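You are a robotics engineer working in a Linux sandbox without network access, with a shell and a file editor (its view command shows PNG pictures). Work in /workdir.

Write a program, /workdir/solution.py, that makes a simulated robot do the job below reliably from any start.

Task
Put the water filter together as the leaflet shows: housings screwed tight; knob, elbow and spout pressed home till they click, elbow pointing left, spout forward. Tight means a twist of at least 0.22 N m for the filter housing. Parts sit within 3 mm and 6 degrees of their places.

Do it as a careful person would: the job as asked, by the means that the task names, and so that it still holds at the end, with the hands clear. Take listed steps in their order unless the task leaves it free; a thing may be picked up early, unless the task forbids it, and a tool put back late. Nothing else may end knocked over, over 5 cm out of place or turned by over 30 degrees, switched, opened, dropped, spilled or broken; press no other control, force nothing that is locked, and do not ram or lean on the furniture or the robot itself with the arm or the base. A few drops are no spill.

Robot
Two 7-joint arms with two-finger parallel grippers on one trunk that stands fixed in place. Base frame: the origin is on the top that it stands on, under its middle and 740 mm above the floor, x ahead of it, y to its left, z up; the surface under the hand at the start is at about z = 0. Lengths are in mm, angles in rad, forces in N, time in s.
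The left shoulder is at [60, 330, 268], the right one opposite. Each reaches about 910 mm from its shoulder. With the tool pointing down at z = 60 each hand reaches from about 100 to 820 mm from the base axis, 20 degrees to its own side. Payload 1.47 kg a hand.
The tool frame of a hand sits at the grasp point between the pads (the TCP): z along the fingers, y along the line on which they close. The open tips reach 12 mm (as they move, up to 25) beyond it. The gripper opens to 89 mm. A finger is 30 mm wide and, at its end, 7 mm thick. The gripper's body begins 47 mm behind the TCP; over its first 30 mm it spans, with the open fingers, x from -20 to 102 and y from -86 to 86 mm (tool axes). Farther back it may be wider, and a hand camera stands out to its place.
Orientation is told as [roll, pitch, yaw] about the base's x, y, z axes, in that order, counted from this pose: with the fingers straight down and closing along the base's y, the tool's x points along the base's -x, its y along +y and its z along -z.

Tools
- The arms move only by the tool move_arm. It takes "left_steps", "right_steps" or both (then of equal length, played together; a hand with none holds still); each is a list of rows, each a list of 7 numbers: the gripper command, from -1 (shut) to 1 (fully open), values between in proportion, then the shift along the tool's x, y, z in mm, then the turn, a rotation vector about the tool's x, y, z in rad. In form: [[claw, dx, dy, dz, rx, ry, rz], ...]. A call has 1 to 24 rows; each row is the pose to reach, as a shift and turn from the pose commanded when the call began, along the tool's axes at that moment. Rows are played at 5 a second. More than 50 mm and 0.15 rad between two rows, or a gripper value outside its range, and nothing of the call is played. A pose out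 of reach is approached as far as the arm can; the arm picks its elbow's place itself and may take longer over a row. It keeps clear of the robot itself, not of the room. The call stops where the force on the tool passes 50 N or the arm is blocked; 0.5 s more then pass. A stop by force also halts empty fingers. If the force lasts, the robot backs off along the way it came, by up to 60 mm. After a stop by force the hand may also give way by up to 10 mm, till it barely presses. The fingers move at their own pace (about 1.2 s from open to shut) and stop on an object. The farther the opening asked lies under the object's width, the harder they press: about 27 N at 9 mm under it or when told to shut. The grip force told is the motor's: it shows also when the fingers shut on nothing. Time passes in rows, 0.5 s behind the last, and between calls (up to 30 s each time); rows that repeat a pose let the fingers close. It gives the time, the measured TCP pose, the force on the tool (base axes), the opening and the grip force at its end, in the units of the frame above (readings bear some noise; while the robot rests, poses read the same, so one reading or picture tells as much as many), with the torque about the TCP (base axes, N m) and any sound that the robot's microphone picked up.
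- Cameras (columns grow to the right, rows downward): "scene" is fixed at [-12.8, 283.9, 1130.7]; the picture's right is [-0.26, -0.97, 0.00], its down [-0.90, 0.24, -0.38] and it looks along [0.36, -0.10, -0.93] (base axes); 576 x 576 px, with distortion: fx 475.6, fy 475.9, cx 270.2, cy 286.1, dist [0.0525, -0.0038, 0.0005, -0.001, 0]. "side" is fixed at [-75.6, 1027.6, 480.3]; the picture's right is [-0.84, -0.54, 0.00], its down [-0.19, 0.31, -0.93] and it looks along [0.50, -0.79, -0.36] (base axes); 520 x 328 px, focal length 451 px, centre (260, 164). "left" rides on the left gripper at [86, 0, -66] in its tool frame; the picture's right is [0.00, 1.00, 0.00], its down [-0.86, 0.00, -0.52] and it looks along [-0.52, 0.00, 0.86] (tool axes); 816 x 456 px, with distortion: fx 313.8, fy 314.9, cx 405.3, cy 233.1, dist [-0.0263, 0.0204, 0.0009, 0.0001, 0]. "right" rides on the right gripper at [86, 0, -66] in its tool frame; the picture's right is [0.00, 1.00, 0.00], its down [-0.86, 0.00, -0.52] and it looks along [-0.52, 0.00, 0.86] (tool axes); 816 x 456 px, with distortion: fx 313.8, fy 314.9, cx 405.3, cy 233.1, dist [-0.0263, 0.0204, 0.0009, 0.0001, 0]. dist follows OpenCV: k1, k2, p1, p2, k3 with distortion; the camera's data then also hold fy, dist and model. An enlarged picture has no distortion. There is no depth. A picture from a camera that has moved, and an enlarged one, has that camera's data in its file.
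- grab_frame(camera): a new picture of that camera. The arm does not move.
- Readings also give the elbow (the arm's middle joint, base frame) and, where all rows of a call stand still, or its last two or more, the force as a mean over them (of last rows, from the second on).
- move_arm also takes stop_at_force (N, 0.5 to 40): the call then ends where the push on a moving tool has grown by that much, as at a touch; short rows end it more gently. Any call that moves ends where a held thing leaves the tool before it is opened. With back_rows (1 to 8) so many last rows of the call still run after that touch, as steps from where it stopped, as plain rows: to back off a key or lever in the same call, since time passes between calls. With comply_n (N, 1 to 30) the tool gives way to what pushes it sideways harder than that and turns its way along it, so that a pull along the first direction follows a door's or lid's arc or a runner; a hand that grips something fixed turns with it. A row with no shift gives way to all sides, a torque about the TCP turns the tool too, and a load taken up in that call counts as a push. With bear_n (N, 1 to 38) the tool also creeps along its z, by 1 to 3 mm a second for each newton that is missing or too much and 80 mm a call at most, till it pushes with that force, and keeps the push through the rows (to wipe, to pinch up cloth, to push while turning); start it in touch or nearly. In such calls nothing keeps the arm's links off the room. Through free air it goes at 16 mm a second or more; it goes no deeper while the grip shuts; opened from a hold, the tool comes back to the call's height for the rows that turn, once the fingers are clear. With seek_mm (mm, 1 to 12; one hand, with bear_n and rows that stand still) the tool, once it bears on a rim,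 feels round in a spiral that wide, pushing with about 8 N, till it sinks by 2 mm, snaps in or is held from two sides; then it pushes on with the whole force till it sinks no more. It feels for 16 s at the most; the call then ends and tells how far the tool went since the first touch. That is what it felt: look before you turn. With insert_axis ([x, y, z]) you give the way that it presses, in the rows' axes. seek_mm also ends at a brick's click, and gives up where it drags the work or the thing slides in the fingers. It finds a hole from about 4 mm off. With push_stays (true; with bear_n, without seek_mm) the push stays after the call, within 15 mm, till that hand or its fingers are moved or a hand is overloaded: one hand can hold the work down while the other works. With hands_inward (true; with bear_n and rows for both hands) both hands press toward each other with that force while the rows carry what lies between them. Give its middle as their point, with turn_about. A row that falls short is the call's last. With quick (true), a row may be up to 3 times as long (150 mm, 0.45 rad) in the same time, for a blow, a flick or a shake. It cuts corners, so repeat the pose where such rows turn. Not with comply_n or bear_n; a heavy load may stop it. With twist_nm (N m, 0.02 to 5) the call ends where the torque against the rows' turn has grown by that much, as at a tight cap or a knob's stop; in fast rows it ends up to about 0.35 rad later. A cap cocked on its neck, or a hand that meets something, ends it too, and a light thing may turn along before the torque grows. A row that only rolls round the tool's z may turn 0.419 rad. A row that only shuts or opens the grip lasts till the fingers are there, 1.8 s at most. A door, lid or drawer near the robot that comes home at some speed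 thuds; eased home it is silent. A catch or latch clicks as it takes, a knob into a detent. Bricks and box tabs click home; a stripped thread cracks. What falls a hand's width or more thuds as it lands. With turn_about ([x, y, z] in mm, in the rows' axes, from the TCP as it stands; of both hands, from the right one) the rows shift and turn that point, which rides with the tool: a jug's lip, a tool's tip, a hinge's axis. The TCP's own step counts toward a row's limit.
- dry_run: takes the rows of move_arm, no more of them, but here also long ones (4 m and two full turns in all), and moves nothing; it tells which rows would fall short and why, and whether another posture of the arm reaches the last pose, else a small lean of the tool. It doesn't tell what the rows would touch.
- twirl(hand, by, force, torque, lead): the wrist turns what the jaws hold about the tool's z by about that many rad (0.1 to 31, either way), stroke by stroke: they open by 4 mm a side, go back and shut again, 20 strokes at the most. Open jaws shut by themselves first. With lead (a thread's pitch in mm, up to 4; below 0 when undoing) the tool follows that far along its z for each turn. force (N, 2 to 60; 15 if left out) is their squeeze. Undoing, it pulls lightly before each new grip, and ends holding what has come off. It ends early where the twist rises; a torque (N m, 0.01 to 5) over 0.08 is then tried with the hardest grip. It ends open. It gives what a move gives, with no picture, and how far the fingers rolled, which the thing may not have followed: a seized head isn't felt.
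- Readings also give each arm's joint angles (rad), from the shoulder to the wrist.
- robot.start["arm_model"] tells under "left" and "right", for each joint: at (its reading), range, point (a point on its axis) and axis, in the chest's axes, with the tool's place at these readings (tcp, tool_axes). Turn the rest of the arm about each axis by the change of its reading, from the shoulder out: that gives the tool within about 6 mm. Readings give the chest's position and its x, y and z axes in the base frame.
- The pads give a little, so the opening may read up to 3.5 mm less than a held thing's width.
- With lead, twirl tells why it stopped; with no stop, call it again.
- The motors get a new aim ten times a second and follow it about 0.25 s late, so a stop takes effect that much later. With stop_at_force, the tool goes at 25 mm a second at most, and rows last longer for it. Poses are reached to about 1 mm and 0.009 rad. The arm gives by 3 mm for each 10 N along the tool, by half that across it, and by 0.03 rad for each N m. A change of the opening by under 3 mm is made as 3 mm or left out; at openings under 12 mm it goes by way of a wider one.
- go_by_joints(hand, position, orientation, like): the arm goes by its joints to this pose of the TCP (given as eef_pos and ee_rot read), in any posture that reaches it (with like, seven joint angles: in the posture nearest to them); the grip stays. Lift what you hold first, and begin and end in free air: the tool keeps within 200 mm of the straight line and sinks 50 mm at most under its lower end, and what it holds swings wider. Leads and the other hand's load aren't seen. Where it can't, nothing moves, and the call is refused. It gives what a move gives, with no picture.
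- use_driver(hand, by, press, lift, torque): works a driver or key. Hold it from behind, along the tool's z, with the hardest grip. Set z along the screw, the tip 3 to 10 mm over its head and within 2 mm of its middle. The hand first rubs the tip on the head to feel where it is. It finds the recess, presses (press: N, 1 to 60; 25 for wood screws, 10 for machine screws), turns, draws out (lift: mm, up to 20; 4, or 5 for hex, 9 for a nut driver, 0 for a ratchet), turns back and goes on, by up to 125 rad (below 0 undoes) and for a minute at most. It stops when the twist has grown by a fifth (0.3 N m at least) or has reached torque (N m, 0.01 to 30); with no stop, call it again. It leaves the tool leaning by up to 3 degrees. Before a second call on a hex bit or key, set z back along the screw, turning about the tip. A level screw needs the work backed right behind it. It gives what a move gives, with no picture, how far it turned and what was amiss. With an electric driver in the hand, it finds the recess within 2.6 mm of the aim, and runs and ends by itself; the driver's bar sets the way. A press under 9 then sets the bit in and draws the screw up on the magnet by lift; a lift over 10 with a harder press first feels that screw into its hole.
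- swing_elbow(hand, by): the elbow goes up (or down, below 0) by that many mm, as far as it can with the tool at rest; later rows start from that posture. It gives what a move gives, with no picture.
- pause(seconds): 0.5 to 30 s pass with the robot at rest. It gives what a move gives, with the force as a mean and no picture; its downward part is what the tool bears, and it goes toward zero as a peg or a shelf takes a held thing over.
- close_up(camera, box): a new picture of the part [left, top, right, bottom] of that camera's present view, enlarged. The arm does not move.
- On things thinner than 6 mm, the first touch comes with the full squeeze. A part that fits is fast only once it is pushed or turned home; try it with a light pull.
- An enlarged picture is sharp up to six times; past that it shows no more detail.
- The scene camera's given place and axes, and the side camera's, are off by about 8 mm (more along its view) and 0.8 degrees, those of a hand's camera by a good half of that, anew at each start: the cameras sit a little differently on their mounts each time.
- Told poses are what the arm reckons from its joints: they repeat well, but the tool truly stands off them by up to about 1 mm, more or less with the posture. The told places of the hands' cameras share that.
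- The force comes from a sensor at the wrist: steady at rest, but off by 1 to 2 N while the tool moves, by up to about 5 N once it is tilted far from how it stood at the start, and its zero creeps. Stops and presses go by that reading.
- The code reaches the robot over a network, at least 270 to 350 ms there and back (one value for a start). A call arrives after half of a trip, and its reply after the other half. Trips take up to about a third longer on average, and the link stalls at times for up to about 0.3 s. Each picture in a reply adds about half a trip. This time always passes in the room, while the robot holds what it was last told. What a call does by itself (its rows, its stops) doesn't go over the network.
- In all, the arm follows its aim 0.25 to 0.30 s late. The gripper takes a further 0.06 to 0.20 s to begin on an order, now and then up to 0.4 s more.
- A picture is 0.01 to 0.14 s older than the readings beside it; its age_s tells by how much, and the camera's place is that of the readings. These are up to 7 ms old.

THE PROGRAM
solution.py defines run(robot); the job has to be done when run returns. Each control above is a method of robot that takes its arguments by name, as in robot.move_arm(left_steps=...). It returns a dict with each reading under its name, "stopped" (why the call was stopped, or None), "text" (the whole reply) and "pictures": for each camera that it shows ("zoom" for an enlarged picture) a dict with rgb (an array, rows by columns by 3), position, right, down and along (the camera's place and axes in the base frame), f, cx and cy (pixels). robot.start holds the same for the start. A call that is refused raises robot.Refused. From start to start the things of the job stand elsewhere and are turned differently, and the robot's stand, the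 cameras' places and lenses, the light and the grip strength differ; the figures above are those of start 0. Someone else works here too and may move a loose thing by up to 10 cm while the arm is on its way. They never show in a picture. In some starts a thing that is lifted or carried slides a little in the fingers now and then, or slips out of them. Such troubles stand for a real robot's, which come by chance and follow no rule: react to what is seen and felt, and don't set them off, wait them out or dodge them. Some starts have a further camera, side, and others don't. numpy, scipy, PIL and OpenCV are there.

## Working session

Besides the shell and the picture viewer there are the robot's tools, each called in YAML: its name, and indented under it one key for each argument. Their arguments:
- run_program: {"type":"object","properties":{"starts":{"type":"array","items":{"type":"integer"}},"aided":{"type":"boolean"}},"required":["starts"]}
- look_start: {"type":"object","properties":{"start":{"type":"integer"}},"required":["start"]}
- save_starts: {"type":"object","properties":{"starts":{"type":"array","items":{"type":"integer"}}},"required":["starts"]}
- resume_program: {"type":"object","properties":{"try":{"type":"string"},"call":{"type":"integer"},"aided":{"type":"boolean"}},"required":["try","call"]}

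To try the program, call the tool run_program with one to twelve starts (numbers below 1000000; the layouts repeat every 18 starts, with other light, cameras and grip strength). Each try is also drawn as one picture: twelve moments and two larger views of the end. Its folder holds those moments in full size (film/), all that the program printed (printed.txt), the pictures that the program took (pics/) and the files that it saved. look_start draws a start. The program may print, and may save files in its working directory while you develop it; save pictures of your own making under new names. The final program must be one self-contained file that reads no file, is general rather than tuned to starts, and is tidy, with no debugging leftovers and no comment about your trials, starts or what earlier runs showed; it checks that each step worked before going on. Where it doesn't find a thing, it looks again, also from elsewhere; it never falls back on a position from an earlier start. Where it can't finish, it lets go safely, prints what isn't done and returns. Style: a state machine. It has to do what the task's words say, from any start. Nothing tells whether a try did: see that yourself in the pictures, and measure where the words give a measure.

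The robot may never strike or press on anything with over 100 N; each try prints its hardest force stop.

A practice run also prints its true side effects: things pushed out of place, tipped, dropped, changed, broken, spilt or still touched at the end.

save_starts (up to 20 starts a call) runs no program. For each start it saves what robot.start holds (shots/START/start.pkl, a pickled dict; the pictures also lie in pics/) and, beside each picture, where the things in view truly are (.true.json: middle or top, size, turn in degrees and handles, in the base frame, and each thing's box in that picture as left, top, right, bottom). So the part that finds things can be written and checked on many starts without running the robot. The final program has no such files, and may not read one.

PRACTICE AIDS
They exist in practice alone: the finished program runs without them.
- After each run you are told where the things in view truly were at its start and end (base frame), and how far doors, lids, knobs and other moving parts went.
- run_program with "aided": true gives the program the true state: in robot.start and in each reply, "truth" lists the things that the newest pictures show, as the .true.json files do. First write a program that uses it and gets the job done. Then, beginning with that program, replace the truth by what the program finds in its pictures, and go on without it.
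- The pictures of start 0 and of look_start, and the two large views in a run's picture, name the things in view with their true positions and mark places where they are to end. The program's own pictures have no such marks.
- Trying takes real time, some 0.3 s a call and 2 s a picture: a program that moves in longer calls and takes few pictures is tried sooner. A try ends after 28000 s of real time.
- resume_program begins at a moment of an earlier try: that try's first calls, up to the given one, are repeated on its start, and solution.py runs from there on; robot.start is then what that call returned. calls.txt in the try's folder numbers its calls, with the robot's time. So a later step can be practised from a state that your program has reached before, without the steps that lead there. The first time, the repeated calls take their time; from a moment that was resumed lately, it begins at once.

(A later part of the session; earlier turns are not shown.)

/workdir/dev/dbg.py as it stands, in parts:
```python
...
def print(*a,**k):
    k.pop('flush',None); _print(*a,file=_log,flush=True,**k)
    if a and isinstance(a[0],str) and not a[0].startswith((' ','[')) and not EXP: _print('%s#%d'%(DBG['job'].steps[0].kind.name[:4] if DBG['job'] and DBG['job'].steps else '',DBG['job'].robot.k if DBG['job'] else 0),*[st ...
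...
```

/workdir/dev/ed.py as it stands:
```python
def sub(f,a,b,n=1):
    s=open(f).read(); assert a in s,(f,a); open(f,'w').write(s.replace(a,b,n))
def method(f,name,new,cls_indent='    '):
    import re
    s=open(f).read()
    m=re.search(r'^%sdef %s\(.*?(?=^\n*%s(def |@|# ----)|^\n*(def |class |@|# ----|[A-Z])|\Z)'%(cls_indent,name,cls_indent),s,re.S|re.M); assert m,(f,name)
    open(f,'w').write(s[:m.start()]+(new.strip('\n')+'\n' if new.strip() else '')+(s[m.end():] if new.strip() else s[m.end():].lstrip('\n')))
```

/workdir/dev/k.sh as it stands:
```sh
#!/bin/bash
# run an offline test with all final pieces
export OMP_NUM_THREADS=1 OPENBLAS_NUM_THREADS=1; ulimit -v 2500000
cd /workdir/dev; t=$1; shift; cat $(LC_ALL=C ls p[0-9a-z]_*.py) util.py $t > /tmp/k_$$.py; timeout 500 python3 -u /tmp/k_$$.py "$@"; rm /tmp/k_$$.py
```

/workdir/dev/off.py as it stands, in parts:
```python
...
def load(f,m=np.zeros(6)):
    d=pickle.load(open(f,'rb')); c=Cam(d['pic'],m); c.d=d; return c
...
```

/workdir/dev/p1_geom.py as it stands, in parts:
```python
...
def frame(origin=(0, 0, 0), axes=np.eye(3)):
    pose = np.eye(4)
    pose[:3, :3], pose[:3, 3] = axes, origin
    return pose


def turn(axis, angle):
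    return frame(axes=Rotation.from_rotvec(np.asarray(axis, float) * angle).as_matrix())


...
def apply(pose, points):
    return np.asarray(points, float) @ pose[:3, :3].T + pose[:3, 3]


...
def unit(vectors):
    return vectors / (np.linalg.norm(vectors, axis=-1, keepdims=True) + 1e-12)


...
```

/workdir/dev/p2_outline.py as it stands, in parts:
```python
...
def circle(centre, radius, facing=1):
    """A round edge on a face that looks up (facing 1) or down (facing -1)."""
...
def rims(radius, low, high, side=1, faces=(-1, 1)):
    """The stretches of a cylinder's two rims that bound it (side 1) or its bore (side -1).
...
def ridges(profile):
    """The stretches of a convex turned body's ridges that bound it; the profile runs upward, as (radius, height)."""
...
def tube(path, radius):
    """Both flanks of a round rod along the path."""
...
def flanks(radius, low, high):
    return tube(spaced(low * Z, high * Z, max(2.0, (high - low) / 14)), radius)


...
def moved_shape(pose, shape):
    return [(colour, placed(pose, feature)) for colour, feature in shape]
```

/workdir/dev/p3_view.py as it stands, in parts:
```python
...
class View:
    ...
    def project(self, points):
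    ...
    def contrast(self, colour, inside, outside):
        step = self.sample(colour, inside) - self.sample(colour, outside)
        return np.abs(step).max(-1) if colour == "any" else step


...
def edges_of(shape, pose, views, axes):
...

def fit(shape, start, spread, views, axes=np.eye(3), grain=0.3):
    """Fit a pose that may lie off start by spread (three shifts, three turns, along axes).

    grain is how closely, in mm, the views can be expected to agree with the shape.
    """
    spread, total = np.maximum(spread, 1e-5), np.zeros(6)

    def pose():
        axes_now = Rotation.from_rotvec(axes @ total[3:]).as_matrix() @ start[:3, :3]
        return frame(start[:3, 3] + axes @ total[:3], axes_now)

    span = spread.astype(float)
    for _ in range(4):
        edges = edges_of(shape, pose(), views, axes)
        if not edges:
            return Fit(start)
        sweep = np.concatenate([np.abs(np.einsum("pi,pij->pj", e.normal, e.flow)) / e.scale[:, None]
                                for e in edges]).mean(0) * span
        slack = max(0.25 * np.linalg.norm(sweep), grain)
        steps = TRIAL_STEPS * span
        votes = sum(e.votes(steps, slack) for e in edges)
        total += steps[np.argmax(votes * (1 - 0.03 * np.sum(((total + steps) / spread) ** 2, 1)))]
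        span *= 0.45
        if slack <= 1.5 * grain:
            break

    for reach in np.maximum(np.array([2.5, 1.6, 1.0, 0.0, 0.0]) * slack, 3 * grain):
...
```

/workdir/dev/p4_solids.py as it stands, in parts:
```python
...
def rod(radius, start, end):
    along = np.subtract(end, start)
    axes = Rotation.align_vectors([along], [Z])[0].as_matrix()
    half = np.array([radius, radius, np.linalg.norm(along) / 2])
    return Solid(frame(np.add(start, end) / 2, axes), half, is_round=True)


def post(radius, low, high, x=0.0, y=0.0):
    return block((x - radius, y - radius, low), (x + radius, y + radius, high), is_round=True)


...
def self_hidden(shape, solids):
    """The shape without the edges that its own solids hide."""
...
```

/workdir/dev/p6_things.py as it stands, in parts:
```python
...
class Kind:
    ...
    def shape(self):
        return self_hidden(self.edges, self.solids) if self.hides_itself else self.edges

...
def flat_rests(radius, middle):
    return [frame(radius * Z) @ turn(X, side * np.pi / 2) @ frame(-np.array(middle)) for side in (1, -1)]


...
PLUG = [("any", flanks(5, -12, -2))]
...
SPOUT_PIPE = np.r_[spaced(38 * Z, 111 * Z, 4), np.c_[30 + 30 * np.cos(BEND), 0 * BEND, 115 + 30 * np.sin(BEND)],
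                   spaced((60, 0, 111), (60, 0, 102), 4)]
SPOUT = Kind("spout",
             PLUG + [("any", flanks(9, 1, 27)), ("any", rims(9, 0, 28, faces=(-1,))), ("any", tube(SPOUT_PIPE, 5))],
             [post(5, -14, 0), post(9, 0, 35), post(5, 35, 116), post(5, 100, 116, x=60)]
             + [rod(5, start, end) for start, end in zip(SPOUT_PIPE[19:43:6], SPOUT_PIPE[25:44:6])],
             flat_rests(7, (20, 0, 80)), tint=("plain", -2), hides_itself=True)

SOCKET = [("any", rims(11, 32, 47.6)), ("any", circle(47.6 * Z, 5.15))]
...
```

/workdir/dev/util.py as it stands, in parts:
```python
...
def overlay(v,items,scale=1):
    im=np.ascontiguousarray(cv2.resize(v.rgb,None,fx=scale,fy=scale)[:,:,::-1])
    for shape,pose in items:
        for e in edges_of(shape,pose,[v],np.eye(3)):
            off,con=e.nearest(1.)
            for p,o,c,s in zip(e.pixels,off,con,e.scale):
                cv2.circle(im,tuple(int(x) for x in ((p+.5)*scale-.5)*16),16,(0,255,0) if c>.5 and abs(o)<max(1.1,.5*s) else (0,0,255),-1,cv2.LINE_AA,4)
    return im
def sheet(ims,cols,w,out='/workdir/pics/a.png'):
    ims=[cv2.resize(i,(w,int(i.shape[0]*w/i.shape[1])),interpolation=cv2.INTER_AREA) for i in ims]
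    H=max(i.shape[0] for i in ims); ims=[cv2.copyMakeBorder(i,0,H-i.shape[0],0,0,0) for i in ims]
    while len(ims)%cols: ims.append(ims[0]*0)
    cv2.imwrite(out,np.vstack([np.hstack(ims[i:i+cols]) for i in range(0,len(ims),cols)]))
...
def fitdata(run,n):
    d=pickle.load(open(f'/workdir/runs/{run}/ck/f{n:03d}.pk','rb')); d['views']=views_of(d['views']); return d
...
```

View /workdir/pics/a.png

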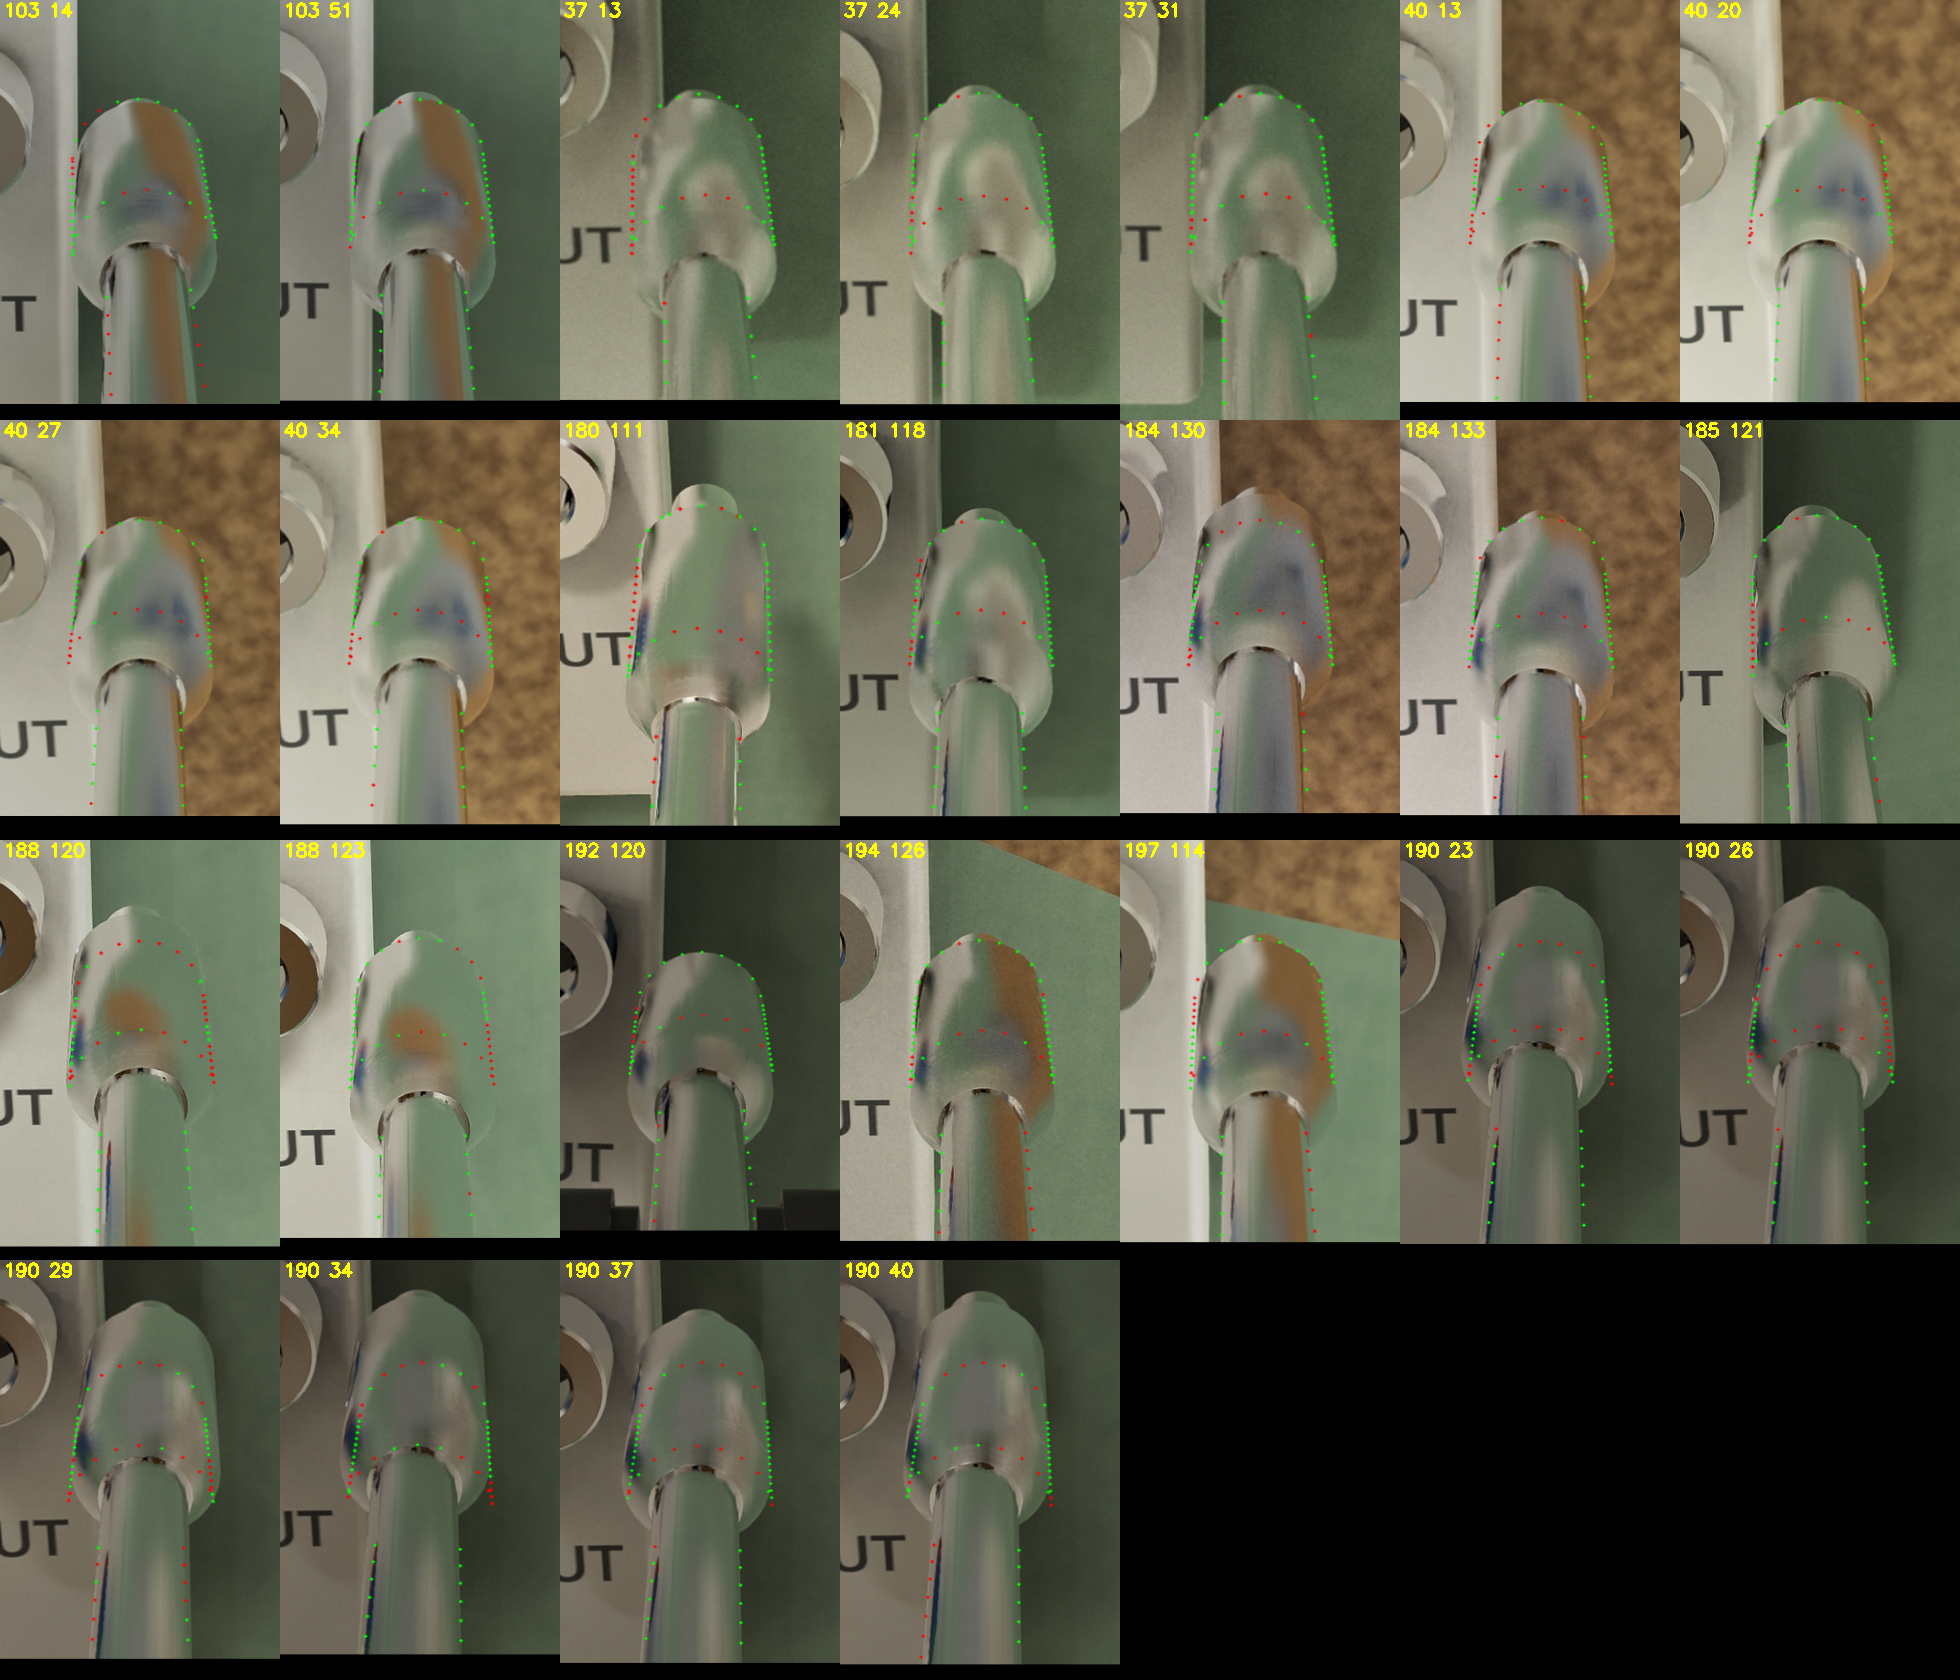

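```bash
cd /workdir/dev; cat > t44.py <<'EOF'
L=pickle.load(open('/tmp/sights.pkl','rb'))
good=[(r,b) for r,a,b in L if (r[9:],b) in (('103',51),('37',24),('37',31),('40',20),('40',27),('180',111),('181',118),('184',133),('185',121),('192',120),('194',126),('197',114))]
D=[fitdata(*g) for g in good]
def sc(sh,sig=.2):
    s=[]
    for d in D:
        E=edges_of(self_hidden(sh,[post(5,30,116),post(9,0,27)]),d['pose'],d['views'],np.eye(3))
        if not E: s.append(0); continue
        s.append(np.mean(np.concatenate([np.minimum(e.view.contrast('any',e.pixels-e.normal*1.5,e.pixels+e.normal*1.5),4) for e in E])))
    return np.mean(s)
print('collar'); rs=np.arange(4.8,6.7,.2); print('    ',rs)
for h in np.arange(33,39,.5): print(h,np.array([sc([('any',circle(h*Z,r))]) for r in rs]))
print('ridge'); rs=np.arange(8.4,9.5,.2); print('    ',rs)
def ridge(r,h):
    f=ridges([(r,h-10),(r,h),(5.8,36)])
    def g(eye):
        p,t,o=f(eye); m=abs(p[:,2]-h)<.01; return p[m],t[m],o[m]
    return g
for h in np.arange(25,33,1.): print(h,np.array([sc([('any',ridge(r,h))]) for r in rs]))
print('flank',rs,np.array([sc([('any',flanks(r,2,26))]) for r in rs]))
EOF
./k.sh t44.py
```

```text
collar
     [4.8 5.  5.2 5.4 5.6 5.8 6.  6.2 6.4 6.6]
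33.0 [1.3  1.18 0.97 0.89 0.73 0.66 0.6  0.5  0.45 0.41]
33.5 [1.45 1.33 1.18 0.96 0.78 0.7  0.56 0.45 0.41 0.4 ]
34.0 [1.62 1.56 1.33 1.16 0.89 0.7  0.53 0.42 0.4  0.44]
34.5 [1.73 1.58 1.58 1.33 1.07 0.76 0.52 0.42 0.39 0.43]
35.0 [1.9  1.74 1.64 1.45 1.26 0.92 0.6  0.45 0.43 0.41]
35.5 [1.79 1.82 1.66 1.61 1.42 1.12 0.7  0.56 0.47 0.49]
36.0 [1.75 1.76 1.64 1.68 1.5  1.23 0.85 0.71 0.65 0.58]
36.5 [1.65 1.73 1.52 1.69 1.56 1.29 1.05 0.95 0.73 0.62]
37.0 [1.51 1.64 1.51 1.53 1.52 1.42 1.14 0.98 0.87 0.7 ]
37.5 [1.32 1.5  1.38 1.42 1.42 1.33 1.23 1.1  0.85 0.82]
38.0 [1.13 1.36 1.3  1.31 1.24 1.22 1.18 1.15 1.01 0.83]
38.5 [1.09 1.14 1.21 1.23 1.14 1.13 1.08 1.1  1.02 0.97]
ridge
     [8.4 8.6 8.8 9.  9.2 9.4]
25.0 [0.84 1.   1.06 1.14 0.88 0.61]
26.0 [0.7  0.75 0.84 1.   0.82 0.68]
27.0 [0.59 0.6  0.69 0.83 0.75 0.78]
28.0 [0.54 0.51 0.54 0.76 0.95 0.96]
29.0 [0.41 0.43 0.63 1.06 1.22 1.14]
30.0 [0.45 0.63 1.23 1.49 1.11 0.69]
31.0 [0.86 1.19 1.33 1.02 0.64 0.38]
32.0 [0.97 1.03 1.01 0.7  0.41 0.32]
flank [8.4 8.6 8.8 9.  9.2 9.4] [1.52 1.66 1.86 1.94 1.05 0.38]
```

```bash
cd /workdir/dev; python3 - <<'EOF'
from ed import *
sub('p3_view.py','def fit(shape, start, spread, views, axes=np.eye(3), grain=0.3):','def fit(shape, start, spread, views, axes=np.eye(3), grain=0.3, is_thin=False):')
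sub('p3_view.py','''    grain is how closely, in mm, the views can be expected to agree with the shape.
''','''    grain is how closely, in mm, the views can be expected to agree with the shape. The search goes from coarse
    to fine, unless the shape is made of thin lines.
''')
sub('p3_view.py','slack = max(0.25 * np.linalg.norm(sweep), grain)','slack = grain if is_thin else max(0.25 * np.linalg.norm(sweep), grain)')
sub('p6_things.py','''SPOUT = Kind("spout",
             PLUG + [("any", flanks(9, 1, 27)), ("any", rims(9, 0, 28, faces=(-1,))), ("any", tube(SPOUT_PIPE, 5))],
             [post(5, -14, 0), post(9, 0, 35), post(5, 35, 116), post(5, 100, 116, x=60)]
             + [rod(5, start, end) for start, end in zip(SPOUT_PIPE[19:43:6], SPOUT_PIPE[25:44:6])],
             flat_rests(7, (20, 0, 80)), tint=("plain", -2), hides_itself=True)
''','''SPOUT_FOOT = [("any", flanks(8.95, 1, 29)), ("any", ridges([(8.95, 0), (8.95, 30), (5.5, 36)]))]
SPOUT = Kind("spout", PLUG + SPOUT_FOOT + [("any", tube(SPOUT_PIPE, 5))],
             [post(5, -14, 0), post(9, 0, 31), post(5, 31, 116), post(5, 100, 116, x=60)]
             + [rod(5, start, end) for start, end in zip(SPOUT_PIPE[19:43:6], SPOUT_PIPE[25:44:6])],
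             flat_rests(7, (20, 0, 80)), tint=("plain", -2), hides_itself=True)
SPOUT_CLOSE_UP = self_hidden(
    SPOUT_FOOT + [edge for angle in (0, 0.1, 0.2) for edge in moved_shape(
        turn(Z, angle), [SPOUT_FOOT[1], ("any", circle(36 * Z, 5.5)), ("any", circle(36 * Z, 4.95))])], SPOUT.solids)
''')
EOF
cat > t45.py <<'EOF'
L=pickle.load(open('/tmp/sights.pkl','rb')); ims=[]
for run,a,b in L:
    B=fitdata(run,b); v=B['views'][0]; P=B['pose']; out=[]; t=B['tool']
    closing=unit(t[:3,1]*(1,1,0)); axes=np.c_[np.cross(closing,Z),closing,Z]
    for dx,dy,dz in ((0,0,0),(7,1.5,0),(-4,-1.5,0),(0,0,2),(0,0,-2)):
        r=fit(SPOUT_CLOSE_UP,frame(axes@(dx,dy,dz))@P,(14,3,0,0,0,0),[v],axes,grain=.25,is_thin=True)
        out.append('%s %.2f'%(((r.pose-P)[:3,3]@axes)[:2].round(1),r.merit))
        if not(dx or dz): R=r
    print(run[9:],b,*out,R.count)
    im=overlay(v,[(SPOUT_CLOSE_UP,R.pose)]); c=v.project(apply(R.pose,[(0,0,16)]))[0].astype(int); r=int(30*v.focal[0]/np.linalg.norm(v.eye-B['pose'][:3,3]))
    im=cv2.copyMakeBorder(im,400,400,400,400,0)[c[1]+400-r:c[1]+400+r,c[0]+400-r*2//3:c[0]+400+r*2//3].copy()
    im=cv2.resize(im,(280,420)); cv2.putText(im,'%s %d'%(run[9:],b),(3,16),0,.6,(0,255,255),2); ims.append(im)
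sheet(ims,7,280)
EOF
./k.sh t45.py
```

```text
103 14 [-0.2 -0.2] 0.71 [-0.2 -0.2] 0.71 [-0.2 -0.2] 0.69 [-1.3 -0.4] 0.64 [1.1 0.2] 0.72 138
103 51 [0.1 0.1] 0.82 [0.1 0.1] 0.80 [0.1 0.1] 0.82 [-0.8 -0. ] 0.82 [1.2 0.1] 0.71 158
37 13 [0.4 0.1] 0.65 [0.4 0.1] 0.65 [0.4 0.1] 0.65 [-1.  -0.1] 0.62 [1.5 0.2] 0.65 128
37 24 [-0.1  0. ] 0.69 [-0.1  0. ] 0.69 [-0.1 -0. ] 0.69 [-1.5 -0.1] 0.58 [0.9 0.1] 0.70 135
37 31 [-0.1  0. ] 0.78 [-0.1  0. ] 0.79 [-0.1  0. ] 0.77 [-1.3 -0.1] 0.78 [ 1.1 -0.1] 0.69 153
40 13 [-0.1  0.2] 0.73 [-0.1  0.2] 0.72 [-0.1  0.2] 0.73 [-1.   0.1] 0.68 [0.8 0.3] 0.73 144
40 20 [-0.2 -0. ] 0.74 [-0.2 -0. ] 0.73 [-0.2 -0. ] 0.74 [-0.8 -0. ] 0.67 [ 0.6 -0. ] 0.73 144
40 27 [-0.1  0. ] 0.68 [-0.3  0.1] 0.70 [-0.3  0.1] 0.71 [-0.8 -0. ] 0.62 [0.6 0. ] 0.72 135
40 34 [-0.3  0. ] 0.68 [-0.3  0.1] 0.69 [-0.3  0. ] 0.67 [-1.3  0. ] 0.59 [0.7 0. ] 0.67 134
180 111 [ 0. -0.] 0.65 [ 0. -0.] 0.65 [ 0. -0.] 0.64 [-1.2  0. ] 0.75 [1.7 0.2] 0.64 123
181 118 [1.5 0. ] 0.64 [1.4 0. ] 0.64 [1.5 0. ] 0.64 [ 0.4 -0. ] 0.56 [2.6 0.1] 0.64 126
184 130 [-2.7 -0.2] 0.66 [-2.7 -0.2] 0.66 [-2.5 -0.2] 0.62 [-4.3 -0.3] 0.52 [-1.2 -0.2] 0.61 130
184 133 [-0.3 -0.1] 0.67 [-0.3 -0.1] 0.69 [-0.3 -0.1] 0.68 [-1.  -0.1] 0.61 [0.7 0. ] 0.71 132
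185 121 [-0.2 -0. ] 0.70 [-0.2 -0. ] 0.70 [-0.5 -0.1] 0.72 [-1.1 -0.2] 0.63 [0.7 0.1] 0.69 136
188 120 [-2.8 -0.2] 0.56 [-2.6 -0.2] 0.56 [-2.5 -0.2] 0.57 [-3.6 -0.2] 0.54 [-1.5 -0.2] 0.53 112
188 123 [0.1 0. ] 0.62 [0.1 0. ] 0.61 [0.1 0. ] 0.61 [-0.9  0.1] 0.57 [ 0.7 -0. ] 0.56 123
192 120 [ 0.5 -0.1] 0.70 [-0.   0.1] 0.74 [-0.   0.1] 0.75 [-0.4 -0.1] 0.84 [0.6 0.1] 0.70 138
194 126 [ 0.1 -0. ] 0.78 [ 0.1 -0. ] 0.76 [ 0.1 -0. ] 0.77 [-0.9 -0. ] 0.76 [ 0.8 -0. ] 0.75 151
197 114 [0.3 0.2] 0.72 [0.3 0.2] 0.72 [0.3 0.2] 0.70 [-0.7  0.1] 0.73 [1.3 0.3] 0.72 141
190 23 [-5.4 -0.4] 0.65 [-5.7 -0.4] 0.63 [-5.7 -0.4] 0.62 [-7.  -0.4] 0.55 [-4.5 -0.4] 0.66 129
190 26 [-5.8  0.1] 0.52 [-5.7  0.1] 0.54 [-5.8  0.1] 0.53 [-6.9  0.1] 0.55 [-4.6  0.1] 0.55 106
190 29 [-5.7  0.6] 0.62 [-6.3  0.7] 0.55 [-5.7  0.6] 0.61 [-7.4  0.7] 0.56 [-5.2  0.7] 0.58 123
190 34 [-7.1 -0.4] 0.68 [-6.9 -0.4] 0.68 [-6.9 -0.4] 0.67 [-7.7 -0.4] 0.63 [-6.5 -0.4] 0.67 134
190 37 [-5.  -0.3] 0.70 [-5.  -0.3] 0.70 [-5.  -0.3] 0.71 [-6.  -0.3] 0.65 [-3.8 -0.3] 0.71 136
190 40 [-4.8 -0.2] 0.57 [-4.8 -0.2] 0.57 [-4.8 -0.2] 0.56 [-5.6 -0.2] 0.51 [-3.9 -0.2] 0.56 114
```

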